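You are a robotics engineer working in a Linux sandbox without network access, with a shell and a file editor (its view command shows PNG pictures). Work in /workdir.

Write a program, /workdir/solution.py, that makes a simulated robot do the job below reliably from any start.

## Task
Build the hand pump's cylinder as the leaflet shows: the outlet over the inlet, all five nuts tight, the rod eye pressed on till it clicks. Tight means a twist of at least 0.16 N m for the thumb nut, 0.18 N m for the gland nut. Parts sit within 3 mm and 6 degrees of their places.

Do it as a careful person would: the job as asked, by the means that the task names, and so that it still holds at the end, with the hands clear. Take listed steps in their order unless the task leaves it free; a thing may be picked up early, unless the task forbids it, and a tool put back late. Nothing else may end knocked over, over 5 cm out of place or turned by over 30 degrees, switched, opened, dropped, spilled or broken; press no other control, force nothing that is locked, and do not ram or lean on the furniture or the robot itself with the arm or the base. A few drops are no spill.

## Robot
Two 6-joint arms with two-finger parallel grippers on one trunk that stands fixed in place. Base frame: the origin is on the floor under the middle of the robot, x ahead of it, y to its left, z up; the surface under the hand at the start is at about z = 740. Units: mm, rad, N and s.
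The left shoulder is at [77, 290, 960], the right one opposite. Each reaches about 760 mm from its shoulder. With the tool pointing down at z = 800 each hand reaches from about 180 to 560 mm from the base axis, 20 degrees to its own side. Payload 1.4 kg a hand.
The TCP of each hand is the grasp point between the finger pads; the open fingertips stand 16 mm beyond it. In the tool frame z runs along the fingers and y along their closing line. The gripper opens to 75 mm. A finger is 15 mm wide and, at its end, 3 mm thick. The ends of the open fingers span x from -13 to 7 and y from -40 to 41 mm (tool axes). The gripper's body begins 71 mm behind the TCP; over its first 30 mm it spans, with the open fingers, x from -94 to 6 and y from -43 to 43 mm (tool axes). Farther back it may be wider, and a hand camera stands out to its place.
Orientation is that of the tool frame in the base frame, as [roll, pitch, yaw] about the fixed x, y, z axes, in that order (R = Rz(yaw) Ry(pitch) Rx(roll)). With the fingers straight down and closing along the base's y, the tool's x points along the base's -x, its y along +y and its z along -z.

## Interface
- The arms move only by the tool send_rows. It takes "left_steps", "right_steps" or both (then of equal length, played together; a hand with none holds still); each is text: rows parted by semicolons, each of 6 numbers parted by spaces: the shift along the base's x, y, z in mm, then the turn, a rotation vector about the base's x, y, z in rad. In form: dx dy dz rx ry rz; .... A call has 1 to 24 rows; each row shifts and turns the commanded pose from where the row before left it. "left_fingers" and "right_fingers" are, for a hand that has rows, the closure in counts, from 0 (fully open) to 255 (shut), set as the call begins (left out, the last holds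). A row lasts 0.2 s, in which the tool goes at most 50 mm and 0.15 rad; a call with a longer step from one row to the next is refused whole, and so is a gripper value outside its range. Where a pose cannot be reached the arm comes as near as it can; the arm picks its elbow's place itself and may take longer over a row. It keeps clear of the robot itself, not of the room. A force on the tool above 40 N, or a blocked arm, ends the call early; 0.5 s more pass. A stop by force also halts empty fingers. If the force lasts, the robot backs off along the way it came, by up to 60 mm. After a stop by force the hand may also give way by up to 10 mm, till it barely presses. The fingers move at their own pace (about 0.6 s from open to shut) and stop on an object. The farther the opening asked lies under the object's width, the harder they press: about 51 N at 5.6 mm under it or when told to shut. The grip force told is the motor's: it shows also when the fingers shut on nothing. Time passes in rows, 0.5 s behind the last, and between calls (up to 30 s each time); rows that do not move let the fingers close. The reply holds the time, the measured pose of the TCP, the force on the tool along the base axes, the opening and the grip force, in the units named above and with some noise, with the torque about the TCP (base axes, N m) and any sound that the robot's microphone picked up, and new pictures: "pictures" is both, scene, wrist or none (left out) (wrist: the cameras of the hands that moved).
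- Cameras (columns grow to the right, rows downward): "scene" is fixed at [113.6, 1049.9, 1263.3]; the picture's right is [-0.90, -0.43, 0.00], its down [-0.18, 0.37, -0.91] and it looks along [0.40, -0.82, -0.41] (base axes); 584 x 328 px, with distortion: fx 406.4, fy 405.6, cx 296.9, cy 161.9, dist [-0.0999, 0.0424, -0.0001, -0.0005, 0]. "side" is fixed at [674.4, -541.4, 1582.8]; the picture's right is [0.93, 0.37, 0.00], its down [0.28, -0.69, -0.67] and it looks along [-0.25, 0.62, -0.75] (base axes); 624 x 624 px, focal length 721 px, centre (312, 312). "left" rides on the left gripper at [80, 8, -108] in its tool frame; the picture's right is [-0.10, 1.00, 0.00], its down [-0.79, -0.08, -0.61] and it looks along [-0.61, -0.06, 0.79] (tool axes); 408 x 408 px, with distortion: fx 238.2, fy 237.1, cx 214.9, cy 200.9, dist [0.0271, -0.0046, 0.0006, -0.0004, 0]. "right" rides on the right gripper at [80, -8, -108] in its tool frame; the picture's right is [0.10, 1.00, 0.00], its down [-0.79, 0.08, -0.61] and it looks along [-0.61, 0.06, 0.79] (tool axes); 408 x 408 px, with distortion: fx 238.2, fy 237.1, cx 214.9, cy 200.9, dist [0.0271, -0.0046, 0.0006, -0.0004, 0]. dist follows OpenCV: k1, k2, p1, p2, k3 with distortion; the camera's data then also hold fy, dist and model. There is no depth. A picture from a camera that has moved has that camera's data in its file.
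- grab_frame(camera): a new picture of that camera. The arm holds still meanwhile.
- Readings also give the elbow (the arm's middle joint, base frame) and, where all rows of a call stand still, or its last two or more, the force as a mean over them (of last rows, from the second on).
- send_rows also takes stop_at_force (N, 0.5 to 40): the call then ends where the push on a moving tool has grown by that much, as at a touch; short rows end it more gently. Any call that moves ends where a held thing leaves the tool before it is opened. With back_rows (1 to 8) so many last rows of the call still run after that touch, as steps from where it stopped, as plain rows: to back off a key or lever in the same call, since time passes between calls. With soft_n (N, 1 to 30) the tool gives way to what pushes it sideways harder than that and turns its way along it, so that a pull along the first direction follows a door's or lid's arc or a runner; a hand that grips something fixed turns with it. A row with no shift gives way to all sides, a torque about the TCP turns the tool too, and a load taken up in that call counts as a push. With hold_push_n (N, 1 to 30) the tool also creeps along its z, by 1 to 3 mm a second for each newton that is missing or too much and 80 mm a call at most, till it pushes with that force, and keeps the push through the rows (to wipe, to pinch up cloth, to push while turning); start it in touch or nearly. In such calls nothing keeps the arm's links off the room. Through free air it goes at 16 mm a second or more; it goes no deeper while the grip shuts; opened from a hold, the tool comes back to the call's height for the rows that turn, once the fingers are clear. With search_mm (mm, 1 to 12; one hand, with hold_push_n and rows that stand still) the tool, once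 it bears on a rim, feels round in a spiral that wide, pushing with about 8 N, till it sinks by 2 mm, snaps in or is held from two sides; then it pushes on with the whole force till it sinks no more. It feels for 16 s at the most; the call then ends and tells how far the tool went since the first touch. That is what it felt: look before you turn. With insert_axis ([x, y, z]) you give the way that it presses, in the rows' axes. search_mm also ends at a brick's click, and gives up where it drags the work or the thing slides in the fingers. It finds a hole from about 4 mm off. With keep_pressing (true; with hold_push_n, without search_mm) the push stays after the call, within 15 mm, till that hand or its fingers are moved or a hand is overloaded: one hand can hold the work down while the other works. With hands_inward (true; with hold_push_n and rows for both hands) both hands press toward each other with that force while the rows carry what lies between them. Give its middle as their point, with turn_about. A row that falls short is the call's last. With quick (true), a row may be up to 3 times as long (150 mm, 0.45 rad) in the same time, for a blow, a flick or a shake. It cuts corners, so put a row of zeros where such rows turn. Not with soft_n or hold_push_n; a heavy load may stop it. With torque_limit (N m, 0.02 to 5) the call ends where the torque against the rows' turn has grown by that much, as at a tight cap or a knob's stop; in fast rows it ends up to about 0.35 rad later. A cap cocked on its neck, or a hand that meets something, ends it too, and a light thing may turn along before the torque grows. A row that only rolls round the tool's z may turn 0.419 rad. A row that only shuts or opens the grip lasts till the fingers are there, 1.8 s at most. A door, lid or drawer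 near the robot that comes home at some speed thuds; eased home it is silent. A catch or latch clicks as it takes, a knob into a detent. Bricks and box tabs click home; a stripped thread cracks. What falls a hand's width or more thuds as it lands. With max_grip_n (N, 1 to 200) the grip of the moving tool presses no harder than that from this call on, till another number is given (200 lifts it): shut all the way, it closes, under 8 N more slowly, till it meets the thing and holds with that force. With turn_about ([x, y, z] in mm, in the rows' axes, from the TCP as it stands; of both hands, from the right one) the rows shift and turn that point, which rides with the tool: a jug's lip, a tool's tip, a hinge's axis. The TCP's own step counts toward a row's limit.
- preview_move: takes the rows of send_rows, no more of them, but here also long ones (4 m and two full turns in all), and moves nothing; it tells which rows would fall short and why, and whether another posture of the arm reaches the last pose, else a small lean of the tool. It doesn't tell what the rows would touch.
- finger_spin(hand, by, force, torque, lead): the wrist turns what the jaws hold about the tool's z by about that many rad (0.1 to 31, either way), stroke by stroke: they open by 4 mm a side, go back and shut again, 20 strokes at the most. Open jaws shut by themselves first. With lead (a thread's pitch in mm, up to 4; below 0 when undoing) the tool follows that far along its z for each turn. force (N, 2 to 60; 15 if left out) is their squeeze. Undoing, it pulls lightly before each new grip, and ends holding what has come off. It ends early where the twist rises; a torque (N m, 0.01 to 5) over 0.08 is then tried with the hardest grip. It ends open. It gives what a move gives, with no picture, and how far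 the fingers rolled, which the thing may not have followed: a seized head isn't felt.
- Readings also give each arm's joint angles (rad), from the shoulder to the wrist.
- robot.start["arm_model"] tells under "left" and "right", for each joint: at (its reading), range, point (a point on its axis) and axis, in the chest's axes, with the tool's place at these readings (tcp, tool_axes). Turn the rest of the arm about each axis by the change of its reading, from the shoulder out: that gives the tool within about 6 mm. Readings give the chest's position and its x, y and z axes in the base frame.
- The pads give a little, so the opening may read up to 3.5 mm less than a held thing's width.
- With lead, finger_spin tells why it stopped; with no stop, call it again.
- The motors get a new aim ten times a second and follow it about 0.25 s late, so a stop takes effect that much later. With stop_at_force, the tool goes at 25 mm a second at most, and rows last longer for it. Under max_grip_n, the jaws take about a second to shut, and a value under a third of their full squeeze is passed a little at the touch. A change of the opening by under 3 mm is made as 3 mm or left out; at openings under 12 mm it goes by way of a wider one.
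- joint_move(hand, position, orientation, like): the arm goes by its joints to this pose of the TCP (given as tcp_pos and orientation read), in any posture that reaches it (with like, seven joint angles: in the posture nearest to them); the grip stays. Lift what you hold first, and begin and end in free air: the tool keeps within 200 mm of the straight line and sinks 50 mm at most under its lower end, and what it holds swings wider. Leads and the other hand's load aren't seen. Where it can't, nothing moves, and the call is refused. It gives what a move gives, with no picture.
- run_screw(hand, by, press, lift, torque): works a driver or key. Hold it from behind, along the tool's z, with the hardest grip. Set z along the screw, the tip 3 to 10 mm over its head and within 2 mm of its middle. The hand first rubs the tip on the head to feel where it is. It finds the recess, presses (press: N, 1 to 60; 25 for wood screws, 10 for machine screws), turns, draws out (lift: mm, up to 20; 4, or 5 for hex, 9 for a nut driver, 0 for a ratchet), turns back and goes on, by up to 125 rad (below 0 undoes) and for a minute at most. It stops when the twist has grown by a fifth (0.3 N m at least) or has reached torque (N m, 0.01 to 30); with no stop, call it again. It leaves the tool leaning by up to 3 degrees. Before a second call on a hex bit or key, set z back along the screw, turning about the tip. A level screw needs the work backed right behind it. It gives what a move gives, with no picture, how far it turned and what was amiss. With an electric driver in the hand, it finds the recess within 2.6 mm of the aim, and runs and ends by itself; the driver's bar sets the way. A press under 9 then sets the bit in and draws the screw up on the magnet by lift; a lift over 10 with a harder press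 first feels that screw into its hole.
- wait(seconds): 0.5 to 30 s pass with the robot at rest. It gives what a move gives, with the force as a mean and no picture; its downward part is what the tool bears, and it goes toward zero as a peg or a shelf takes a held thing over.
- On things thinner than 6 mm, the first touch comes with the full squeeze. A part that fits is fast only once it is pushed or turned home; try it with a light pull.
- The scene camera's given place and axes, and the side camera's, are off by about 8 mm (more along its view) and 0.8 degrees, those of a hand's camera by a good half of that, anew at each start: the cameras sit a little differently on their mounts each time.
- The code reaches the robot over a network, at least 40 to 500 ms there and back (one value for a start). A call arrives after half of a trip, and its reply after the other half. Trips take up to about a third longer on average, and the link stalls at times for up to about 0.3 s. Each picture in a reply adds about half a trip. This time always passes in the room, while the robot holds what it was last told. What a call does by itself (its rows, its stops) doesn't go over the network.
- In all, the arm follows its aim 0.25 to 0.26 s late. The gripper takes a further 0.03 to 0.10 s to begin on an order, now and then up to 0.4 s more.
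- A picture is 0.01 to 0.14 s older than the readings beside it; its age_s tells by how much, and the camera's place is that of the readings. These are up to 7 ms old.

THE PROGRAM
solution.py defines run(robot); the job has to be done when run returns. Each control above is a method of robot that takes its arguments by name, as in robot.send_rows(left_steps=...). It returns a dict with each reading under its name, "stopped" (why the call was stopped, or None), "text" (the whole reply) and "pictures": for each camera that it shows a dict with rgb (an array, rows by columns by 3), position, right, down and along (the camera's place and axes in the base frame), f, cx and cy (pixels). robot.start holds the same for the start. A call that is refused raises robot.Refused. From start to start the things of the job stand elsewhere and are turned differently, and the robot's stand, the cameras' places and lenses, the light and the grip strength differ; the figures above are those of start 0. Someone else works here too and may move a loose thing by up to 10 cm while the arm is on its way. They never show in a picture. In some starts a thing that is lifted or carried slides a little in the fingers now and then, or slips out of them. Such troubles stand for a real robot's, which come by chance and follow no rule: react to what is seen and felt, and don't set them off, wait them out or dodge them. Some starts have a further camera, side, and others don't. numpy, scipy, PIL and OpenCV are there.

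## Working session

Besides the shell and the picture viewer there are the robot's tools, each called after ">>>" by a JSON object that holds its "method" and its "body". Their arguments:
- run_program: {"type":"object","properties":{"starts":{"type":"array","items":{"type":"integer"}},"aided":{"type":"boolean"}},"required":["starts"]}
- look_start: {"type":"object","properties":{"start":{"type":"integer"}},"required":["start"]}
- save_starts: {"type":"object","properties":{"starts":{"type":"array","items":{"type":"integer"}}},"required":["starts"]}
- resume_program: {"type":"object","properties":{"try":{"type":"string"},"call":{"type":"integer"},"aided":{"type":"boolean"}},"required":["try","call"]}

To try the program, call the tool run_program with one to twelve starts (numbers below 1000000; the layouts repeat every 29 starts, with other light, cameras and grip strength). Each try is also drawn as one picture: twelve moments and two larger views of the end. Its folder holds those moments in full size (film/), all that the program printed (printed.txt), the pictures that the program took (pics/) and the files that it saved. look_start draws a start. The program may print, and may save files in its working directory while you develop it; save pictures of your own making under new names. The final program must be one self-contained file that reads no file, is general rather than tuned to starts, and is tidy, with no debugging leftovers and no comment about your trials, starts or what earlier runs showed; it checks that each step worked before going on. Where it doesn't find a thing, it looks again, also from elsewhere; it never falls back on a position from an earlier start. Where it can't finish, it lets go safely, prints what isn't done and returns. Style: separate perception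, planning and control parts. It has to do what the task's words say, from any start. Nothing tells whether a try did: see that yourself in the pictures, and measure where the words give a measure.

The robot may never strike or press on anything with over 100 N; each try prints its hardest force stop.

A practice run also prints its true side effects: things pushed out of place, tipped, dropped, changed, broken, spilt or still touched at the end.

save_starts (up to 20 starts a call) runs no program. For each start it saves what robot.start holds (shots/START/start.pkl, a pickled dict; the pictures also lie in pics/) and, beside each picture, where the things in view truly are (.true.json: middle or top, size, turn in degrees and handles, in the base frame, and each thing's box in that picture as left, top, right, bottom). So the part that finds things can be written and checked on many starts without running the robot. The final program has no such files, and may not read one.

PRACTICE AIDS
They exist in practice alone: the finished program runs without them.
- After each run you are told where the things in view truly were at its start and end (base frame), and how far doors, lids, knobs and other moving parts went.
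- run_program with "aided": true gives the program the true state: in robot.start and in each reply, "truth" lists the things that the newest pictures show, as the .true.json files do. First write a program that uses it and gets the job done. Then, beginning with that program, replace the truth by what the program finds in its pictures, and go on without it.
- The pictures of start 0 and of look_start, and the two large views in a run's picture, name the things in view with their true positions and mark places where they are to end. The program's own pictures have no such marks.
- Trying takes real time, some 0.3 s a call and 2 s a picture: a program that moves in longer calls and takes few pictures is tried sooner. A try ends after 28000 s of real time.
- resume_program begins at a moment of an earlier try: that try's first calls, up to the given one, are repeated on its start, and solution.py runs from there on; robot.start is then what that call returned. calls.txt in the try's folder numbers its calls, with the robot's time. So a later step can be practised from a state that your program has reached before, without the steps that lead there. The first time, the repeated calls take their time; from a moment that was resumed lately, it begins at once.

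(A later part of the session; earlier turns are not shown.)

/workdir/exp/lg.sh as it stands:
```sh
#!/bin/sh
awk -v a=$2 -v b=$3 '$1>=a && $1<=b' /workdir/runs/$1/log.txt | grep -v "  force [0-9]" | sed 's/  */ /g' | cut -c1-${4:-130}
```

>>> {"method": "run_program", "body": {"starts": [20,26,27,46,51,40,43,48,44,33,34,32], "aided": true}}

```text
start 20: the program ran to its end; ended at 2832 s after 1108 calls; force stops 0; side effects: none; picture: runs/042_start20/film.png
truly, at the start (base frame, mm): valve ball middle [420.0, -80.0, 761.0], turned 125.0 degrees; barrel seal middle [548.0, -110.0, 762.0], turned -3.0 degrees; clear barrel middle [657.0, 192.0, 797.0], turned -8.0 degrees; pump piston middle [499.0, 181.0, 821.0], turned -89.0 degrees; valve disc middle [545.0, -195.0, 762.0], turned -3.0 degrees; cylinder head middle [462.0, 341.0, 757.0], turned 93.0 degrees; gland seal middle [489.0, -91.0, 762.0], turned -3.0 degrees; rubber buffer middle [723.0, -160.0, 745.0], turned -117.0 degrees; thumb nut middle [363.0, 170.0, 747.0], turned -123.0 degrees; thumb nut middle [450.0, 125.0, 747.0], turned 180.0 degrees; thumb nut middle [560.0, -324.0, 747.0], turned 71.0 degrees; thumb nut middle [461.0, -329.0, 747.0], turned -78.0 degrees; gland nut middle [632.0, -98.0, 748.0], turned 132.0 degrees; rod eye middle [340.0, -185.0, 749.0], turned -71.0 degrees; cylinder foot middle [525.0, 69.0, 824.0], turned -91.0 degrees; parts board middle [486.0, -176.0, 752.0], turned -93.0 degrees
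truly, at the end (base frame, mm): valve ball middle [376.0, 193.0, 772.0], turned 135.0 degrees; barrel seal middle [376.0, 193.0, 765.0], turned 61.0 degrees; clear barrel middle [375.0, 194.0, 825.0], turned 1.0 degrees; pump piston middle [375.0, 194.0, 865.0], turned -91.0 degrees; valve disc middle [375.0, 194.0, 802.0], turned 82.0 degrees; cylinder head middle [375.0, 181.0, 895.0], turned -90.0 degrees; gland seal middle [375.0, 194.0, 915.0], turned 16.0 degrees; rubber buffer middle [374.0, 195.0, 926.0], turned -38.0 degrees; thumb nut middle [410.0, 159.0, 904.0], turned -73.0 degrees; thumb nut middle [409.0, 227.0, 903.0], turned -160.0 degrees; thumb nut middle [342.0, 159.0, 903.0], turned 33.0 degrees; thumb nut middle [341.0, 227.0, 903.0], turned -109.0 degrees; gland nut middle [375.0, 194.0, 913.0], turned -52.0 degrees; rod eye middle [375.0, 194.0, 953.0], turned -97.0 degrees; cylinder foot middle [376.0, 181.0, 824.0], turned -90.0 degrees; parts board middle [486.0, -176.0, 752.0], turned -93.0 degrees
[71] the left arm was stopped on its way: stopped in row 9 (left hand): the held thing left the tool; the commanded pose is now the measured one.
[71] the thumb nut slipped out of the fingers.
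[149] the right arm was stopped on its way: stopped in row 6 (right hand): the held thing left the tool; the commanded pose is now the measured one.
[149] the barrel seal slipped out of the fingers.
[874] the left arm was stopped on its way: stopped in row 6 (left hand): the held thing left the tool; the commanded pose is now the measured one.
[874] the gland nut slipped out of the fingers.
[893] the gland nut slipped out of the fingers.
[1025] the buffer is to be looked for where it was drawn.
[1048] the lump is to be looked for where it was put.
survey@63 missing [], ball@135 z22, seal@179 z32 tilt11, barrel@228 z27, piston@250 z44, disc@292 z60, head@332 z137, nut@355 z162, r@396 z158, nut@424 z162, r@468 z157, nut@517 z162, r@558 z157, nut@587 z162, r@625 z158, t@817 z137, gseal@851 z178 tilt2, gnut@930 z169 tilt2, r@952 z166, t@1017 z164, buffer@1074 z181, eye@1107 z197, END t=2832.0 pics=484 real=5832 cpu=320 mem=387

start 26: the program ran to its end; ended at 3714 s after 1293 calls; force stops 0; side effects: none; picture: runs/042_start26/film.png
truly, at the start (base frame, mm): valve ball middle [371.0, -73.0, 761.0], turned -136.0 degrees; barrel seal middle [415.0, 43.0, 762.0], turned 3.0 degrees; clear barrel middle [407.0, 551.0, 797.0], turned -161.0 degrees; pump piston middle [521.0, 286.0, 821.0], turned 180.0 degrees; valve disc middle [422.0, -41.0, 762.0], turned 3.0 degrees; cylinder head middle [351.0, 408.0, 757.0], turned -161.0 degrees; gland seal middle [354.0, 55.0, 762.0], turned 3.0 degrees; rubber buffer middle [199.0, 60.0, 745.0], turned 130.0 degrees; thumb nut middle [347.0, 126.0, 747.0], turned 96.0 degrees; thumb nut middle [506.0, -69.0, 747.0], turned 87.0 degrees; thumb nut middle [239.0, 246.0, 747.0], turned 70.0 degrees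; thumb nut middle [222.0, -40.0, 747.0], turned -83.0 degrees; gland nut middle [539.0, 133.0, 748.0], turned 156.0 degrees; rod eye middle [374.0, -151.0, 756.0], turned -85.0 degrees; parts board middle [361.0, -30.0, 752.0], turned -87.0 degrees; cylinder foot middle [375.0, 228.0, 824.0], turned -90.0 degrees
truly, at the end (base frame, mm): valve ball middle [371.0, 237.0, 772.0], turned 157.0 degrees; barrel seal middle [371.0, 237.0, 765.0], turned 67.0 degrees; clear barrel middle [370.0, 236.0, 825.0], turned 165.0 degrees; pump piston middle [370.0, 236.0, 866.0], turned 165.0 degrees; valve disc middle [371.0, 236.0, 802.0], turned 43.0 degrees; cylinder head middle [372.0, 224.0, 895.0], turned -84.0 degrees; gland seal middle [370.0, 236.0, 915.0], turned 79.0 degrees; rubber buffer middle [390.0, 216.0, 908.0], turned 42.0 degrees; thumb nut middle [333.0, 266.0, 903.0], turned -169.0 degrees; thumb nut middle [341.0, 199.0, 903.0], turned 103.0 degrees; thumb nut middle [409.0, 206.0, 903.0], turned 64.0 degrees; thumb nut middle [401.0, 274.0, 903.0], turned 41.0 degrees; gland nut middle [370.0, 237.0, 913.0], turned 154.0 degrees; rod eye middle [374.0, -151.0, 756.0], turned -84.0 degrees; cylinder foot middle [372.0, 224.0, 824.0], turned -84.0 degrees; pump leaflet middle [625.0, 568.0, 873.0], turned -93.0 degrees
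[414] the thumb nut is not where it was.
[424] the left arm was stopped on its way: out of reach.
[930] the buffer does not go down.
[935] the buffer is not yet home.
[942] the buffer was not gripped.
[1200] no buffer was found.
[1289] no buffer was found.
survey@68 missing [], ball@91 z21, seal@147 z30 tilt12, barrel@176 z27, piston@206 z44, disc@227 z60, head@263 z137, nut@299 z162, r@356 z156, nut@376 z162, r@413 z158, nut@450 z162, r@490 z157, nut@511 z162, r@555 z157, t@782 z137, gseal@815 z176, gnut@832 z169, r@853 z165, t@902 z164 t=3714.0 pics=670 real=7081 cpu=616 mem=392

start 27: the program ran to its end; ended at 2330 s after 960 calls; force stops 0; side effects: none; picture: runs/042_start27/film.png
truly, at the start (base frame, mm): valve ball middle [406.0, -70.0, 749.0], turned -81.0 degrees; barrel seal middle [525.0, -157.0, 762.0], turned -6.0 degrees; clear barrel middle [479.0, 183.0, 797.0], turned 41.0 degrees; pump piston middle [666.0, 90.0, 821.0], turned 119.0 degrees; valve disc middle [518.0, -242.0, 762.0], turned -6.0 degrees; cylinder head middle [468.0, 365.0, 757.0], turned 84.0 degrees; gland seal middle [468.0, -135.0, 762.0], turned -6.0 degrees; rubber buffer middle [397.0, 13.0, 745.0], turned -23.0 degrees; thumb nut middle [592.0, -225.0, 747.0], turned -99.0 degrees; thumb nut middle [576.0, 52.0, 747.0], turned -59.0 degrees; thumb nut middle [308.0, -180.0, 747.0], turned 145.0 degrees; thumb nut middle [318.0, -95.0, 747.0], turned -41.0 degrees; gland nut middle [457.0, -299.0, 760.0], turned -78.0 degrees; rod eye middle [457.0, -379.0, 749.0], turned -6.0 degrees; parts board middle [460.0, -220.0, 752.0], turned -96.0 degrees; cylinder foot middle [497.0, 15.0, 824.0], turned -93.0 degrees
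truly, at the end (base frame, mm): valve ball middle [351.0, 152.0, 772.0], turned -33.0 degrees; barrel seal middle [350.0, 152.0, 765.0], turned 81.0 degrees; clear barrel middle [350.0, 152.0, 825.0], turned 44.0 degrees; pump piston middle [350.0, 152.0, 865.0], turned 111.0 degrees; valve disc middle [351.0, 151.0, 802.0], turned 49.0 degrees; cylinder head middle [349.0, 140.0, 895.0], turned -93.0 degrees; gland seal middle [351.0, 152.0, 915.0], turned -7.0 degrees; rubber buffer middle [350.0, 152.0, 926.0], turned 45.0 degrees; thumb nut middle [386.0, 185.0, 903.0], turned -114.0 degrees; thumb nut middle [318.0, 188.0, 903.0], turned -61.0 degrees; thumb nut middle [383.0, 117.0, 903.0], turned -178.0 degrees; thumb nut middle [315.0, 120.0, 903.0], turned -19.0 degrees; gland nut middle [350.0, 152.0, 913.0], turned -17.0 degrees; rod eye middle [350.0, 152.0, 953.0], turned -131.0 degrees; cylinder foot middle [350.0, 140.0, 824.0], turned -92.0 degrees; parts board middle [460.0, -220.0, 752.0], turned -96.0 degrees
[214] the disc is not where it was.
[292] the left arm was stopped on its way: stopped in row 5 (left hand): the held thing left the tool; the commanded pose is now the measured one.
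[292] the thumb nut slipped out of the fingers.
survey@59 missing [], ball@112 z20, seal@148 z34, barrel@174 z27, piston@201 z44, disc@256 z60, head@284 z137, nut@323 z0, r@368 z0, nut@390 z31, r@430 z31, nut@465 z0, r@506 z0, nut@555 z162, r@592 z157, t@752 z137, gseal@783 z177, gnut@813 z169, r@830 z166, t@892 z164, buffer@917 z181, eye@958 z197, END t=2330.2 pics=412 real=5547 cpu=293 mem=390

start 46: the program ran to its end; ended at 2523 s after 1052 calls; force stops 0; side effects: none; picture: runs/042_start46/film.png
truly, at the start (base frame, mm): valve ball middle [632.0, -135.0, 749.0], turned 161.0 degrees; barrel seal middle [414.0, -248.0, 762.0], turned -15.0 degrees; clear barrel middle [532.0, 115.0, 797.0], turned 128.0 degrees; pump piston middle [686.0, 170.0, 821.0], turned -101.0 degrees; valve disc middle [394.0, -331.0, 762.0], turned -15.0 degrees; cylinder head middle [404.0, 142.0, 757.0], turned -103.0 degrees; gland seal middle [360.0, -218.0, 762.0], turned -15.0 degrees; rubber buffer middle [306.0, -419.0, 752.0], turned -178.0 degrees; thumb nut middle [330.0, -367.0, 759.0], turned -43.0 degrees; thumb nut middle [532.0, -18.0, 747.0], turned -158.0 degrees; thumb nut middle [278.0, -466.0, 747.0], turned -151.0 degrees; thumb nut middle [323.0, -115.0, 747.0], turned -35.0 degrees; gland nut middle [426.0, -462.0, 748.0], turned -41.0 degrees; rod eye middle [575.0, -299.0, 749.0], turned 47.0 degrees; parts board middle [340.0, -301.0, 752.0], turned -105.0 degrees; cylinder foot middle [483.0, -119.0, 824.0], turned -100.0 degrees
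truly, at the end (base frame, mm): valve ball middle [338.0, 106.0, 772.0], turned -51.0 degrees; barrel seal middle [337.0, 106.0, 765.0], turned 65.0 degrees; clear barrel middle [337.0, 106.0, 825.0], turned 129.0 degrees; pump piston middle [338.0, 107.0, 865.0], turned -126.0 degrees; valve disc middle [337.0, 107.0, 802.0], turned 13.0 degrees; cylinder head middle [334.0, 94.0, 895.0], turned -108.0 degrees; gland seal middle [338.0, 106.0, 915.0], turned -24.0 degrees; rubber buffer middle [337.0, 107.0, 926.0], turned -12.0 degrees; thumb nut middle [380.0, 128.0, 903.0], turned 15.0 degrees; thumb nut middle [316.0, 149.0, 903.0], turned -140.0 degrees; thumb nut middle [295.0, 84.0, 903.0], turned -77.0 degrees; thumb nut middle [359.0, 63.0, 903.0], turned -94.0 degrees; gland nut middle [338.0, 106.0, 913.0], turned -152.0 degrees; rod eye middle [338.0, 107.0, 953.0], turned 163.0 degrees; parts board middle [340.0, -297.0, 752.0], turned -105.0 degrees; cylinder foot middle [334.0, 94.0, 824.0], turned -108.0 degrees
[305] the head does not go down.
[308] the head is not yet home.
survey@53 missing [], ball@106 z16, seal@151 z33, barrel@178 z27, piston@205 z44, disc@246 z60, head@357 z137, nut@382 z162, r@427 z157, nut@443 z162, r@487 z157, nut@536 z162, r@576 z157, nut@611 z162, r@648 z157, t@811 z137, gseal@848 z178 tilt2, gnut@884 z170 tilt2, r@910 z165, t@956 z164, buffer@993 z181, eye@1051 z197, END t=2522.7 pics=486 real=6048 cpu=294 mem=392

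start 51: the program ran to its end; ended at 4243 s after 1321 calls; force stops 0; side effects: none; picture: runs/042_start51/film.png
truly, at the start (base frame, mm): valve ball middle [297.0, -380.0, 749.0], turned -157.0 degrees; barrel seal middle [528.0, -265.0, 762.0], turned -8.0 degrees; clear barrel middle [662.0, 7.0, 797.0], turned -27.0 degrees; pump piston middle [464.0, 45.0, 821.0], turned -93.0 degrees; valve disc middle [518.0, -349.0, 762.0], turned -8.0 degrees; cylinder head middle [444.0, 164.0, 757.0], turned -14.0 degrees; gland seal middle [471.0, -242.0, 762.0], turned -8.0 degrees; rubber buffer middle [431.0, -49.0, 745.0], turned 37.0 degrees; thumb nut middle [496.0, -23.0, 747.0], turned -127.0 degrees; thumb nut middle [464.0, -482.0, 747.0], turned 176.0 degrees; thumb nut middle [600.0, -281.0, 747.0], turned -76.0 degrees; thumb nut middle [382.0, -164.0, 747.0], turned 50.0 degrees; gland nut middle [388.0, -2.0, 748.0], turned -20.0 degrees; rod eye middle [350.0, -440.0, 749.0], turned -34.0 degrees; parts board middle [461.0, -326.0, 752.0], turned -98.0 degrees; cylinder foot middle [506.0, -115.0, 824.0], turned -99.0 degrees
truly, at the end (base frame, mm): valve ball middle [378.0, 212.0, 772.0], turned -33.0 degrees; barrel seal middle [378.0, 212.0, 765.0], turned 91.0 degrees; clear barrel middle [377.0, 213.0, 825.0], turned 4.0 degrees; pump piston middle [377.0, 213.0, 865.0], turned -85.0 degrees; valve disc middle [377.0, 213.0, 802.0], turned 55.0 degrees; cylinder head middle [372.0, 201.0, 895.0], turned -113.0 degrees; gland seal middle [376.0, 213.0, 915.0], turned 60.0 degrees; rubber buffer middle [345.0, 216.0, 901.0], turned 102.0 degrees; thumb nut middle [396.0, 168.0, 903.0], turned -131.0 degrees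; thumb nut middle [333.0, 194.0, 903.0], turned -137.0 degrees; thumb nut middle [422.0, 231.0, 903.0], turned -33.0 degrees; thumb nut middle [359.0, 257.0, 903.0], turned 99.0 degrees; gland nut middle [377.0, 213.0, 913.0], turned -6.0 degrees; rod eye middle [350.0, -440.0, 749.0], turned -34.0 degrees; pump leaflet middle [841.0, 53.0, 873.0], turned -97.0 degrees; parts board middle [460.0, -326.0, 752.0], turned -98.0 degrees
[114] the gland nut is not where it was.
[991] the buffer does not go down.
[995] the buffer is not yet home.
[1002] the buffer was not gripped.
[1233] no buffer was found.
[1321] no buffer was found.
survey@55 missing [], ball@174 z18, seal@213 z35, barrel@263 z27, piston@287 z44, disc@324 z60, head@356 z137, nut@372 z162, r@425 z157, nut@450 z162, r@490 z157, nut@523 z162, r@568 z157, nut@608 z162, r@646 z157, t@822 z137, gseal@866 z176, gnut@899 z169, r@920 z166, t@970 z164 t=4242.4 pics=676 real=7179 cpu=597 mem=395

start 40: the program ran to its end; ended at 2211 s after 947 calls; force stops 0; side effects: none; picture: runs/042_start40/film.png
truly, at the start (base frame, mm): valve ball middle [382.0, -136.0, 749.0], turned 64.0 degrees; barrel seal middle [546.0, -43.0, 762.0], turned 32.0 degrees; clear barrel middle [333.0, 388.0, 797.0], turned 101.0 degrees; pump piston middle [502.0, 170.0, 821.0], turned -138.0 degrees; valve disc middle [592.0, -115.0, 762.0], turned 32.0 degrees; cylinder head middle [334.0, -20.0, 757.0], turned -123.0 degrees; gland seal middle [487.0, -62.0, 762.0], turned 32.0 degrees; rubber buffer middle [553.0, -319.0, 745.0], turned 173.0 degrees; thumb nut middle [514.0, -202.0, 759.0], turned -35.0 degrees; thumb nut middle [610.0, 0.0, 747.0], turned -91.0 degrees; thumb nut middle [399.0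, -198.0, 747.0], turned -88.0 degrees; thumb nut middle [573.0, 78.0, 747.0], turned 141.0 degrees; gland nut middle [465.0, -176.0, 760.0], turned -131.0 degrees; rod eye middle [672.0, -228.0, 749.0], turned -139.0 degrees; cylinder foot middle [428.0, 75.0, 824.0], turned -58.0 degrees; parts board middle [533.0, -133.0, 752.0], turned -58.0 degrees
truly, at the end (base frame, mm): valve ball middle [345.0, 150.0, 772.0], turned -99.0 degrees; barrel seal middle [346.0, 149.0, 765.0], turned 62.0 degrees; clear barrel middle [344.0, 149.0, 825.0], turned 100.0 degrees; pump piston middle [344.0, 150.0, 865.0], turned -148.0 degrees; valve disc middle [344.0, 150.0, 802.0], turned 85.0 degrees; cylinder head middle [347.0, 137.0, 895.0], turned -79.0 degrees; gland seal middle [344.0, 149.0, 915.0], turned 52.0 degrees; rubber buffer middle [344.0, 150.0, 926.0], turned -77.0 degrees; thumb nut middle [318.0, 109.0, 903.0], turned 5.0 degrees; thumb nut middle [373.0, 189.0, 903.0], turned -111.0 degrees; thumb nut middle [306.0, 176.0, 903.0], turned -123.0 degrees; thumb nut middle [385.0, 122.0, 903.0], turned 147.0 degrees; gland nut middle [345.0, 150.0, 913.0], turned -85.0 degrees; rod eye middle [344.0, 150.0, 953.0], turned 168.0 degrees; cylinder foot middle [348.0, 137.0, 824.0], turned -79.0 degrees; pump leaflet middle [595.0, 442.0, 873.0], turned -60.0 degrees
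[899] the lump is to be looked for where it was put.
survey@65 missing [], ball@92 z20, seal@115 z31 tilt13, barrel@148 z27, piston@170 z44, disc@202 z60, head@248 z137, nut@264 z162, r@301 z158, nut@324 z162, r@364 z158, nut@406 z162, r@439 z158, nut@468 z162, r@508 z158, t@703 z137, gseal@730 z176, gnut@765 z169, r@785 z166, t@847 z164, buffer@883 z181, eye@946 z197, END t=2211.1 pics=418 real=5695 cpu=269 mem=392

start 43: the program ran to its end; ended at 2887 s after 816 calls; force stops 0; side effects: none; picture: runs/042_start43/film.png
truly, at the start (base frame, mm): valve ball middle [351.0, -164.0, 749.0], turned 4.0 degrees; barrel seal middle [561.0, -89.0, 762.0], turned 0.0 degrees; clear barrel middle [602.0, 415.0, 797.0], turned 110.0 degrees; pump piston middle [583.0, 317.0, 821.0], turned 76.0 degrees; valve disc middle [563.0, -174.0, 762.0], turned 0.0 degrees; cylinder head middle [462.0, 265.0, 757.0], turned -60.0 degrees; gland seal middle [501.0, -74.0, 762.0], turned 0.0 degrees; rubber buffer middle [401.0, -216.0, 752.0], turned 71.0 degrees; thumb nut middle [627.0, -309.0, 747.0], turned 137.0 degrees; thumb nut middle [392.0, -308.0, 747.0], turned -91.0 degrees; thumb nut middle [381.0, 49.0, 747.0], turned 29.0 degrees; thumb nut middle [670.0, -118.0, 747.0], turned -139.0 degrees; gland nut middle [399.0, 142.0, 748.0], turned 46.0 degrees; rod eye middle [560.0, -22.0, 748.0], turned 140.0 degrees; cylinder foot middle [506.0, 63.0, 824.0], turned -88.0 degrees; parts board middle [503.0, -159.0, 752.0], turned -90.0 degrees
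truly, at the end (base frame, mm): 
[219] the disc is not where it was.
[368] the right arm was stopped on its way: stopped in row 8 (right hand): the held thing left the tool; the commanded pose is now the measured one.
[368] the thumb nut slipped out of the fingers.
[530] the right arm was stopped on its way: stopped in row 7 (right hand): the held thing left the tool; the commanded pose is now the measured one.
[530] the thumb nut slipped out of the fingers.
[666] the thumb nut cannot be placed as it is held.
[670] something is under the thumb nut.
[816] the thumb nut lies the other way round.
survey@56 missing [], ball@100 z18, seal@148 z35, barrel@176 z27, piston@206 z44, disc@258 z60, head@295 z137, nut@311 z162, r@360 z157, nut@407 z162, r@450 z158, nut@481 z162, r@522 z157 t=2886.7 pics=473 real=4111 cpu=496 mem=388

start 48: the program ran to its end; ended at 749 s after 252 calls; force stops 0; side effects: pump flap is still touched; picture: runs/042_start48/film.png
truly, at the start (base frame, mm): valve ball middle [420.0, -121.0, 761.0], turned -40.0 degrees; barrel seal middle [557.0, -132.0, 762.0], turned 9.0 degrees; clear barrel middle [480.0, 178.0, 797.0], turned 122.0 degrees; pump piston middle [466.0, 332.0, 821.0], turned -140.0 degrees; valve disc middle [572.0, -215.0, 762.0], turned 9.0 degrees; cylinder head middle [342.0, 205.0, 757.0], turned 128.0 degrees; gland seal middle [495.0, -126.0, 762.0], turned 9.0 degrees; rubber buffer middle [587.0, 8.0, 745.0], turned -141.0 degrees; thumb nut middle [631.0, -68.0, 747.0], turned 1.0 degrees; thumb nut middle [333.0, 43.0, 747.0], turned 177.0 degrees; thumb nut middle [405.0, -325.0, 747.0], turned -82.0 degrees; thumb nut middle [485.0, -265.0, 759.0], turned 101.0 degrees; gland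 nut middle [576.0, 62.0, 748.0], turned -36.0 degrees; rod eye middle [635.0, -251.0, 749.0], turned -170.0 degrees; cylinder foot middle [494.0, 23.0, 824.0], turned -81.0 degrees; parts board middle [510.0, -210.0, 752.0], turned -81.0 degrees
truly, at the end (base frame, mm): valve ball middle [341.0, 157.0, 772.0], turned -30.0 degrees; barrel seal middle [341.0, 157.0, 765.0], turned 103.0 degrees; clear barrel middle [340.0, 158.0, 825.0], turned 142.0 degrees; pump piston middle [339.0, 158.0, 865.0], turned -175.0 degrees; valve disc middle [432.0, -135.0, 790.0], turned 20.0 degrees; cylinder head middle [379.0, 543.0, 757.0], turned -180.0 degrees; gland seal middle [495.0, -128.0, 762.0], turned 9.0 degrees; rubber buffer middle [587.0, 8.0, 745.0], turned -141.0 degrees; thumb nut middle [631.0, -68.0, 747.0], turned 1.0 degrees; thumb nut middle [333.0, 43.0, 747.0], turned 177.0 degrees; thumb nut middle [405.0, -325.0, 747.0], turned -82.0 degrees; thumb nut middle [485.0, -266.0, 759.0], turned 101.0 degrees; gland nut middle [576.0, 62.0, 748.0], turned -36.0 degrees; rod eye middle [635.0, -251.0, 749.0], turned -170.0 degrees; parts board middle [510.0, -211.0, 752.0], turned -81.0 degrees; cylinder foot middle [342.0, 145.0, 824.0], turned -85.0 degrees
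[236] something is under the disc.
[240] something is under the disc.
[244] something is under the disc.
[248] something is under the disc.
[252] something is under the disc.
survey@64 missing [], ball@114 z21, seal@144 z31 tilt3, barrel@182 z27, piston@205 z44 t=749.0 pics=140 real=1349 cpu=131 mem=398

start 44: the program ran to its end; ended at 2366 s after 986 calls; force stops 0; side effects: none; picture: runs/042_start44/film.png
truly, at the start (base frame, mm): valve ball middle [338.0, -298.0, 749.0], turned -25.0 degrees; barrel seal middle [501.0, -132.0, 762.0], turned -35.0 degrees; clear barrel middle [788.0, 122.0, 797.0], turned 110.0 degrees; pump piston middle [550.0, 226.0, 821.0], turned 150.0 degrees; valve disc middle [454.0, -203.0, 762.0], turned -35.0 degrees; cylinder head middle [630.0, 357.0, 757.0], turned 168.0 degrees; gland seal middle [460.0, -86.0, 762.0], turned -35.0 degrees; rubber buffer middle [347.0, -239.0, 757.0], turned 125.0 degrees; thumb nut middle [624.0, 128.0, 747.0], turned -60.0 degrees; thumb nut middle [546.0, -205.0, 747.0], turned 144.0 degrees; thumb nut middle [426.0, 88.0, 747.0], turned -158.0 degrees; thumb nut middle [403.0, -262.0, 759.0], turned 82.0 degrees; gland nut middle [476.0, 72.0, 748.0], turned 149.0 degrees; rod eye middle [431.0, 17.0, 749.0], turned -52.0 degrees; parts board middle [413.0, -156.0, 752.0], turned -125.0 degrees; cylinder foot middle [541.0, 31.0, 824.0], turned -126.0 degrees
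truly, at the end (base frame, mm): valve ball middle [359.0, 95.0, 772.0], turned 54.0 degrees; barrel seal middle [360.0, 93.0, 765.0], turned -13.0 degrees; clear barrel middle [360.0, 94.0, 825.0], turned 80.0 degrees; pump piston middle [360.0, 95.0, 865.0], turned 125.0 degrees; valve disc middle [360.0, 95.0, 802.0], turned 5.0 degrees; cylinder head middle [351.0, 85.0, 895.0], turned -132.0 degrees; gland seal middle [360.0, 95.0, 915.0], turned -117.0 degrees; rubber buffer middle [359.0, 95.0, 926.0], turned 163.0 degrees; thumb nut middle [357.0, 142.0, 903.0], turned -70.0 degrees; thumb nut middle [312.0, 91.0, 903.0], turned 177.0 degrees; thumb nut middle [363.0, 46.0, 903.0], turned -30.0 degrees; thumb nut middle [408.0, 97.0, 903.0], turned 119.0 degrees; gland nut middle [360.0, 94.0, 913.0], turned 122.0 degrees; rod eye middle [360.0, 95.0, 953.0], turned -102.0 degrees; parts board middle [412.0, -156.0, 752.0], turned -125.0 degrees; cylinder foot middle [352.0, 85.0, 824.0], turned -131.0 degrees
[311] the thumb nut is not where it was.
survey@51 missing [], ball@113 z21, seal@149 z25 tilt22, barrel@212 z27, piston@240 z44, disc@277 z60, head@310 z137, nut@342 z162, r@380 z157, nut@404 z162, r@444 z157, nut@472 z162, r@513 z158, nut@545 z162, r@582 z157, t@774 z137, gseal@813 z180, gnut@840 z169, r@857 z166, t@914 z164, buffer@953 z181, eye@985 z197, END t=2365.6 pics=436 real=6029 cpu=305 mem=392

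start 33: the program ran to its end; ended at 2743 s after 1016 calls; force stops 0; side effects: none; picture: runs/042_start33/film.png
truly, at the start (base frame, mm): valve ball middle [384.0, -120.0, 749.0], turned -14.0 degrees; barrel seal middle [536.0, 57.0, 762.0], turned 10.0 degrees; clear barrel middle [319.0, 309.0, 797.0], turned -166.0 degrees; pump piston middle [492.0, 474.0, 821.0], turned 106.0 degrees; valve disc middle [553.0, -26.0, 762.0], turned 10.0 degrees; cylinder head middle [344.0, 465.0, 757.0], turned -45.0 degrees; gland seal middle [474.0, 61.0, 762.0], turned 10.0 degrees; rubber buffer middle [553.0, 218.0, 745.0], turned 103.0 degrees; thumb nut middle [601.0, -164.0, 747.0], turned 8.0 degrees; thumb nut middle [534.0, -185.0, 747.0], turned -146.0 degrees; thumb nut middle [344.0, 30.0, 747.0], turned 71.0 degrees; thumb nut middle [393.0, 97.0, 747.0], turned -90.0 degrees; gland nut middle [624.0, 70.0, 748.0], turned 138.0 degrees; rod eye middle [483.0, 21.0, 761.0], turned -39.0 degrees; cylinder foot middle [470.0, 210.0, 824.0], turned -80.0 degrees; parts board middle [492.0, -22.0, 752.0], turned -80.0 degrees
truly, at the end (base frame, mm): valve ball middle [376.0, 241.0, 772.0], turned -169.0 degrees; barrel seal middle [376.0, 242.0, 765.0], turned -95.0 degrees; clear barrel middle [376.0, 241.0, 825.0], turned -173.0 degrees; pump piston middle [375.0, 242.0, 865.0], turned 74.0 degrees; valve disc middle [376.0, 242.0, 802.0], turned 28.0 degrees; cylinder head middle [384.0, 232.0, 895.0], turned -51.0 degrees; gland seal middle [375.0, 242.0, 915.0], turned 97.0 degrees; rubber buffer middle [375.0, 242.0, 926.0], turned 118.0 degrees; thumb nut middle [371.0, 194.0, 903.0], turned 32.0 degrees; thumb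 nut middle [381.0, 289.0, 903.0], turned -104.0 degrees; thumb nut middle [424.0, 236.0, 904.0], turned 177.0 degrees; thumb nut middle [328.0, 247.0, 903.0], turned 113.0 degrees; gland nut middle [376.0, 242.0, 913.0], turned 141.0 degrees; rod eye middle [375.0, 242.0, 953.0], turned -143.0 degrees; cylinder foot middle [384.0, 232.0, 824.0], turned -51.0 degrees
[304] the thumb nut is not where it was.
survey@85 missing [], ball@111 z22, seal@134 z31, barrel@167 z28, piston@191 z44, disc@213 z60, head@245 z137, nut@267 z162, r@303 z159, nut@398 z162, r@439 z157, nut@471 z162, r@507 z158, nut@543 z162, r@583 z158, t@813 z137, gseal@851 z174, gnut@875 z169, r@895 z166, t@947 z164, buffer@971 z181, eye@1015 z197, END t=2743.0 pics=468 real=5622 cpu=298 mem=397

start 34: the program ran to its end; ended at 2648 s after 1035 calls; force stops 1, the hardest at 40 N; side effects: none; picture: runs/042_start34/film.png
truly, at the start (base frame, mm): valve ball middle [419.0, -120.0, 749.0], turned 61.0 degrees; barrel seal middle [501.0, -254.0, 762.0], turned -13.0 degrees; clear barrel middle [639.0, 60.0, 797.0], turned -27.0 degrees; pump piston middle [415.0, 93.0, 821.0], turned -85.0 degrees; valve disc middle [483.0, -337.0, 762.0], turned -13.0 degrees; cylinder head middle [589.0, 201.0, 757.0], turned -142.0 degrees; gland seal middle [446.0, -225.0, 762.0], turned -13.0 degrees; rubber buffer middle [289.0, -204.0, 745.0], turned 74.0 degrees; thumb nut middle [560.0, -199.0, 747.0], turned -45.0 degrees; thumb nut middle [563.0, -291.0, 747.0], turned 52.0 degrees; thumb nut middle [368.0, -136.0, 747.0], turned -136.0 degrees; thumb nut middle [346.0, -44.0, 747.0], turned -38.0 degrees; gland nut middle [579.0, -377.0, 748.0], turned 85.0 degrees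; rod eye middle [333.0, -250.0, 755.0], turned -175.0 degrees; parts board middle [428.0, -308.0, 752.0], turned -103.0 degrees; cylinder foot middle [501.0, -87.0, 824.0], turned -103.0 degrees
truly, at the end (base frame, mm): valve ball middle [379.0, 191.0, 772.0], turned 129.0 degrees; barrel seal middle [379.0, 191.0, 765.0], turned 70.0 degrees; clear barrel middle [378.0, 192.0, 825.0], turned -28.0 degrees; pump piston middle [378.0, 191.0, 865.0], turned -70.0 degrees; valve disc middle [379.0, 191.0, 802.0], turned 77.0 degrees; cylinder head middle [374.0, 180.0, 895.0], turned -110.0 degrees; gland seal middle [378.0, 191.0, 915.0], turned 47.0 degrees; rubber buffer middle [378.0, 192.0, 926.0], turned 119.0 degrees; thumb nut middle [422.0, 212.0, 903.0], turned 12.0 degrees; thumb nut middle [335.0, 172.0, 903.0], turned 3.0 degrees; thumb nut middle [359.0, 235.0, 903.0], turned -110.0 degrees; thumb nut middle [399.0, 148.0, 903.0], turned -19.0 degrees; gland nut middle [379.0, 192.0, 913.0], turned 163.0 degrees; rod eye middle [378.0, 191.0, 953.0], turned -11.0 degrees; parts board middle [427.0, -308.0, 752.0], turned -103.0 degrees; cylinder foot middle [374.0, 180.0, 824.0], turned -110.0 degrees
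[322] the head was stopped on its way in: stopped in row 1 (left hand): the force on the tool passed its limit at 40 N (the readings are from after the stop); the commanded pose is now the measured one.
[325] the head is not yet home.
[993] the eye is not where it was.
survey@52 missing [], ball@118 z23, seal@151 z32 tilt8, barrel@216 z27, piston@241 z44, disc@284 z60, head@337 z137, nut@353 z162, r@394 z157, nut@417 z162, r@461 z157, nut@512 z162, r@549 z158, nut@599 z162, r@641 z157, t@785 z137, gseal@843 z174, gnut@899 z169, r@923 z165, t@969 z164, buffer@990 z181, eye@1033 z197, END t=2647.5 pics=441 real=5215 cpu=248 mem=388

start 32: the program ran to its end; ended at 2596 s after 1023 calls; force stops 0; side effects: none; picture: runs/042_start32/film.png
truly, at the start (base frame, mm): valve ball middle [449.0, -328.0, 761.0], turned -60.0 degrees; barrel seal middle [503.0, -134.0, 762.0], turned 9.0 degrees; clear barrel middle [726.0, -41.0, 797.0], turned 16.0 degrees; pump piston middle [407.0, 288.0, 821.0], turned -148.0 degrees; valve disc middle [518.0, -217.0, 762.0], turned 9.0 degrees; cylinder head middle [370.0, 68.0, 757.0], turned -164.0 degrees; gland seal middle [442.0, -128.0, 762.0], turned 9.0 degrees; rubber buffer middle [661.0, -19.0, 745.0], turned -58.0 degrees; thumb nut middle [528.0, -371.0, 747.0], turned -139.0 degrees; thumb nut middle [395.0, -228.0, 759.0], turned 145.0 degrees; thumb nut middle [666.0, -216.0, 747.0], turned 10.0 degrees; thumb nut middle [384.0, -44.0, 747.0], turned -5.0 degrees; gland nut middle [399.0, -105.0, 760.0], turned -76.0 degrees; rod eye middle [345.0, -180.0, 749.0], turned -12.0 degrees; parts board middle [457.0, -212.0, 752.0], turned -81.0 degrees; cylinder foot middle [511.0, 4.0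, 824.0], turned -89.0 degrees
truly, at the end (base frame, mm): valve ball middle [353.0, 160.0, 772.0], turned -10.0 degrees; barrel seal middle [353.0, 159.0, 765.0], turned 87.0 degrees; clear barrel middle [352.0, 160.0, 825.0], turned 62.0 degrees; pump piston middle [352.0, 160.0, 865.0], turned -171.0 degrees; valve disc middle [352.0, 161.0, 802.0], turned 40.0 degrees; cylinder head middle [351.0, 148.0, 895.0], turned -94.0 degrees; gland seal middle [353.0, 160.0, 915.0], turned 4.0 degrees; rubber buffer middle [352.0, 161.0, 926.0], turned -93.0 degrees; thumb nut middle [317.0, 128.0, 903.0], turned -142.0 degrees; thumb nut middle [321.0, 196.0, 903.0], turned -155.0 degrees; thumb nut middle [389.0, 192.0, 903.0], turned 67.0 degrees; thumb nut middle [385.0, 124.0, 903.0], turned -75.0 degrees; gland nut middle [352.0, 160.0, 913.0], turned -53.0 degrees; rod eye middle [352.0, 160.0, 953.0], turned -134.0 degrees; cylinder foot middle [352.0, 147.0, 824.0], turned -94.0 degrees; parts board middle [457.0, -212.0, 752.0], turned -81.0 degrees
[282] the head is not where it was.
[946] the buffer is not where it was.
[994] the lump is to be looked for where it was put.
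survey@57 missing [], ball@120 z19, seal@156 z34, barrel@213 z27, piston@238 z44, disc@281 z60, head@317 z137, nut@345 z162, r@398 z156, nut@418 z162, r@459 z157, nut@494 z162, r@531 z157, nut@569 z162, r@616 z157, t@800 z137, gseal@830 z177, gnut@870 z169, r@894 z165, t@943 z164, buffer@983 z181, eye@1021 z197, END t=2596.2 pics=442 real=5630 cpu=294 mem=394
```

```bash
cd /workdir/exp; ./lg.sh 042_start26 902 945 150; echo; ./lg.sh 042_start51 970 1003 150
```

```text
 902 ===== 19 fit ('buffer',) 2152.6
 902 move buffer left [ 4.63 -20. 1.66] from [198.96 60.33 740.12] 0 to None
 903 hover buffer ((0.86), (0.8), 59)
 905 miss [-1.34 1.28 -0.62] 0
 908 miss [-1.52 0.8 -0.35] 0
 909 width 21.2
 910 held ((0.77), (0.2), 49) [-0.06 -0.03 0.04 -0. -0. -0. ] 21.0
 914 miss [ 0.52 -0.28 0. ] 0.04
 915 line [ 1.98 0.1 209. ] [ 0.8 -1.1] [-0.5, -2.0, 5.0] 20.8 
 916 press [ 1.63 0.15 208.45] [ 0.8 -1. ] [-1.0, 0.2, 6.3] 20.6 
 917 drive [ 1.55 0.26 208.83] [-0. -0.5] [2.2, -1.0, 2.1] 20.8 
 918 moved buffer [-1.02 -2.13 -4.17 -0.12 0.07 0. ] 0.72 0.48 0.87
 918 drive [ 4.52 -2.33 204.48] [-6.8 4.6] [-1.4, 1.9, 1.9] 20.8 
 920 press [ 4.17 0.89 204.18] [-0.4 -0.9] [-1.5, -1.0, 3.6] 19.2 
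 921 press [ 4.2 0.92 204.02] [-0.2 -0.8] [0.0, -1.6, 5.7] 19.2 
 922 press [ 4.14 0.93 203.33] [-0.1 -0.6] [-0.9, -0.4, 9.5] 19.2 
 923 press [ 4.21 0.74 203.07] [-0.1 -0.7] [-0.4, -2.5, 13.0] 19.2 
 924 press [ 4.25 0.67 202.71] [ 0.2 -0.3] [0.5, -2.4, 16.7] 19.2 
 925 press [ 4.38 0.64 202.01] [-0.2 -0.6] [-0.9, -1.5, 20.4] 19.2 
 926 press [ 4.34 -0.08 200.8 ] [0.2 0.1] [-0.2, -1.9, 22.8] 19.2 
 927 press [ 4.61 -0. 200.19] [0.1 0.3] [-0.5, -1.3, 24.0] 19.2 
 928 press [ 4.69 0.38 199.65] [-0.2 -0.2] [-0.6, -2.0, 22.9] 19.2 
 929 press [ 4.66 0.35 200.26] [-0.2 -0.3] [-1.2, -3.0, 24.2] 19.2 
 930 press [ 4.74 0.12 200.25] [-0.1 -0.1] [-2.0, -1.3, 24.2] 19.2 
 930 !! the buffer does not go down.
 933 released ((0.26), (4.5), 43) [ 0. -0. 200.25]
 934 sits ((0.31), (0.8), 50) [ 0. -0. 200.25]
 935 sits ((0.46), (14.3), 62) [ -0.85 3.15 199.42]
 935 !! the buffer is not yet home.
 936 hover buffer ((0.62), (7.7), 57)
 939 miss [ 0.33 -0.1 -0.49] 0
 940 width 9.2
 942 !! the buffer was not gripped.

 970 ===== 19 fit ('buffer',) 2619.2
 970 move buffer left [ 2.15 10. 0.31] from [343.75 -48.06 740.31] 0 to None
 972 hover buffer ((0.87), (0.9), 64)
 974 miss [ 0.01 -0.72 0.01] 0
 975 width 20.7
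 976 held ((0.57), (1.6), 54) [-0.55 -0.07 -0.01 -0. -0. 0. ] 20.3
 977 moved buffer [ 2.19 -0.07 -5.15 0.01 -0.01 0. ] 0.49 28.74 0.57
 980 miss [ 0.1 -0.68 0. ] 0.56
 981 line [ 0.16 -1.47 204.33] [ 0.1 -0.1] [-1.2, 0.4, 1.8] 20.3 
 983 press [ 0.19 -1.31 204.5 ] [ 0.2 -0.1] [0.7, 0.1, 4.4] 18.3 
 984 press [ 0.04 -1.28 204.4 ] [0.4 0.5] [-0.5, 0.2, 4.2] 18.3 
 985 press [ 0.13 -1.17 204.33] [0.4 0.6] [-0.9, -0.2, 8.3] 18.3 
 986 press [ 0.09 -1.02 204.09] [0.5 0.3] [-1.8, 0.1, 12.3] 18.3 
 987 press [ 0.04 -1.02 204.02] [0.4 0.5] [-1.0, -0.7, 17.0] 18.3 
 988 press [ -0.11 -1.18 203.66] [0.5 0.7] [-0.8, 1.1, 18.5] 18.3 
 989 moved buffer [ 1.16 0.04 2.41 0.01 -0.27 0. ] 0.3 4.22 0.5
 989 press [ 0.14 -1.4 203.14] [ 7.5 -14.1] [1.1, -1.3, 21.8] 18.3 
 990 press [ 0.69 -2.73 202.98] [ 1.9 -2.4] [2.4, -1.3, 21.3] 18.3 
 991 press [ 0.79 -3.31 203.08] [ 1.6 -2.8] [3.4, -0.5, 23.3] 18.3 
 991 !! the buffer does not go down.
 994 chose 0.43 5.23 [ 0.61 -3.31 184.52] 0.93 [-0. 0.02]
 994 released ((0.33), (3.5), 65) [ 0.61 -3.31 184.52]
 995 sits ((0.42), (6.1), 44) [ -1.33 -3.18 183.59]
 995 !! the buffer is not yet home.
 996 hover buffer ((0.68), (22.4), 54)
 999 miss [0.51 0.13 0.05] 0
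1000 width 9.8
1002 !! the buffer was not gripped.
```

```bash
cd /workdir/exp; export OMP_NUM_THREADS=1; cat q20.py; python q20.py buffer '04[12]' 330
```

```text
import re,sys,glob
kind=sys.argv[1]
for f in sorted(glob.glob(f'/workdir/runs/{sys.argv[2]}_start*/log.txt')):
    L=open(f).read()
    for part in re.split(r'=====',L):
        if f"fit ('{kind}'" in part[:30]:
            o=[]
            for l in part.split('\n'):
                m=re.match(r' *\d+ +(line|press|drive) \[ *(\S+) +(\S+) +(\S+?) *\] \[ *(\S+) +(\S+?) *\]',l)
                if m: o.append({'line':'L','press':'p','drive':'W'}[m[1]]+f'{float(m[4]):.0f}')
                elif ' rod ' in l: o.append('|')
                elif ' miss ' in l and o: o.append('.')
                elif '!!' in l: o.append('!'+l.split('!!')[1][4:30])
            print(f.split('/')[-2][:3]+'_'+f.split('/')[-2][9:],' '.join(o).replace('. .','..').replace('. .','..')[:int(sys.argv[3])])
041_13 L204 p201 p198 p193 p183
041_16 L204 p200 p195 p186 p180
041_21 L202 p200 p195 p186 p184
041_22 ! buffer cannot be placed a . ! buffer cannot be placed a . ! buffer cannot be placed a . ! buffer cannot be placed a . ! buffer cannot be placed a
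041_23 ! buffer is to be looked fo . ! buffer is to be looked fo .... L204 p199 p197 p190 p182
041_24 L204 p199 p193 p183
041_25 L204 p195 p186 p183
041_28 L202 p195 p187 p181
042_20 ! buffer is to be looked fo . ! lump is to be looked for  .. L202 p199 p195 p186 p183
042_26 L209 p208 W209 W204 p204 p204 p203 p203 p203 p202 p201 p200 p200 p200 p200 ! buffer does not go down. ! buffer is not yet home.. ! buffer was not gripped. !buffer was found. !buffer was found.
042_27 L204 p202 p199 p191 p185 p180
042_32 ! buffer is not where it wa ... L205 p201 p197 p191 p182
042_33 L206 p203 p200 p196 p189 p182
042_34 L203 p197 p191 p182
042_40 L205 p205 W201 p197 p192 p184
042_44 L207 p206 W206 W202 p194 p186 p183
042_46 L206 p199 p194 p187 p182
042_51 L204 p204 p204 p204 p204 p204 p204 p203 p203 p203 ! buffer does not go down. ! buffer is not yet home.. ! buffer was not gripped. !buffer was found. !buffer was found.
```

```bash
cd /workdir/exp; export OMP_NUM_THREADS=1; cat show.py; python show.py 042_start26 910:buffer:50 914:buffer:50 914:buffer:50r 915:buffer:50 918:buffer:50 930:buffer:50r; cp ../v/a.png ../v/b.png; python show.py 042_start51 976:buffer:50 977:buffer:50 980:buffer:50 980:buffer:50r 981:buffer:50r 987:buffer:50r
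```

```text
"""show.py run call[:kind[:half]] ... : overlays of logged views"""
from lib import *
import lib
lib.log=lambda *a:None
def records(run):
    d=glob.glob(f'/workdir/runs/{run}*')[0] if not os.path.isdir(f'/workdir/runs/{run}') else f'/workdir/runs/{run}';R=[];f=open(d+'/views.pkl','rb')
    while True:
        try: R.append(pickle.load(f))
        except Exception: break
    out=[]
    for h in SIDE:
        P=sorted(glob.glob(d+f'/pics/*_{h}.png'),key=lambda p:int(os.path.basename(p).split('_')[0]));Q=[r for r in R if r[1]==h]
        out+=[r+(p,) for r,p in zip(Q[::-1],P[::-1])]
    return sorted(out,key=lambda r:r[0])
def view_of(r): return View(r[1],dict(r[2],rgb=np.array(Image.open(r[-1]).convert('RGB'))),Reading(*r[3]))
def world_of(r):
    W=World(MOUNTS);v=view_of(r)
    for h in SIDE: W.readings[h]=v.reading;W.arms[h].values=np.r_[r[4][h],0,0][:38];W.arms[h].last_joints=v.reading.joints
    W.covariance*=.001
    for k,T,c,f in r[5]:
        t=W.add(k,T,.5,.005,.005);t.fit=f
        if c==r[1]: W.place(t,inverse(W.pose_of(c))@T,.5,.01,.01,c)
    return W,v
if __name__=='__main__':
    R=records(sys.argv[1]);ims=[]
    for a in sys.argv[2:]:
        raw=a.endswith('r') and a[-2] in ':0123456789';a=(a[:-1] if raw else a).split(':');r=min(R,key=lambda r:abs(r[0]-int(a[0])));W,v=world_of(r)
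        if len(a)>1 and a[1] and not W.every(a[1].replace('_',' ')): W,v=world_of(r[:5]+(next(x for x in R if x[0]>r[0] and a[1].replace('_',' ') in [t[0] for t in x[5]])[5],)+r[6:])
        if len(a)>1 and a[1]:
            half=int(a[2]) if len(a)>2 and a[2] else 50;k=max(1,200//half);cam=W.camera_of(v)
            th=min(W.every(a[1].replace('_',' ')),key=lambda t:norm(W.middle_of(t)-origin(W.pose_of(v.hand))));u=np.clip(v.pixels(cam,W.middle_of(th)).astype(int),half,408-half)
            if raw: W.things=[]
            im=overlay(W,v,k,fingers=not raw)[(u[1]-half)*k:(u[1]+half)*k,(u[0]-half)*k:(u[0]+half)*k].copy()
        else:
            if raw: W.things=[]
            im=overlay(W,v,1,fingers=not raw)
        cv2.putText(im,str(r[0]),(3,14),0,.5,(255,255,0));ims.append(im)
    sheet(ims,min(4,len(ims)))
```

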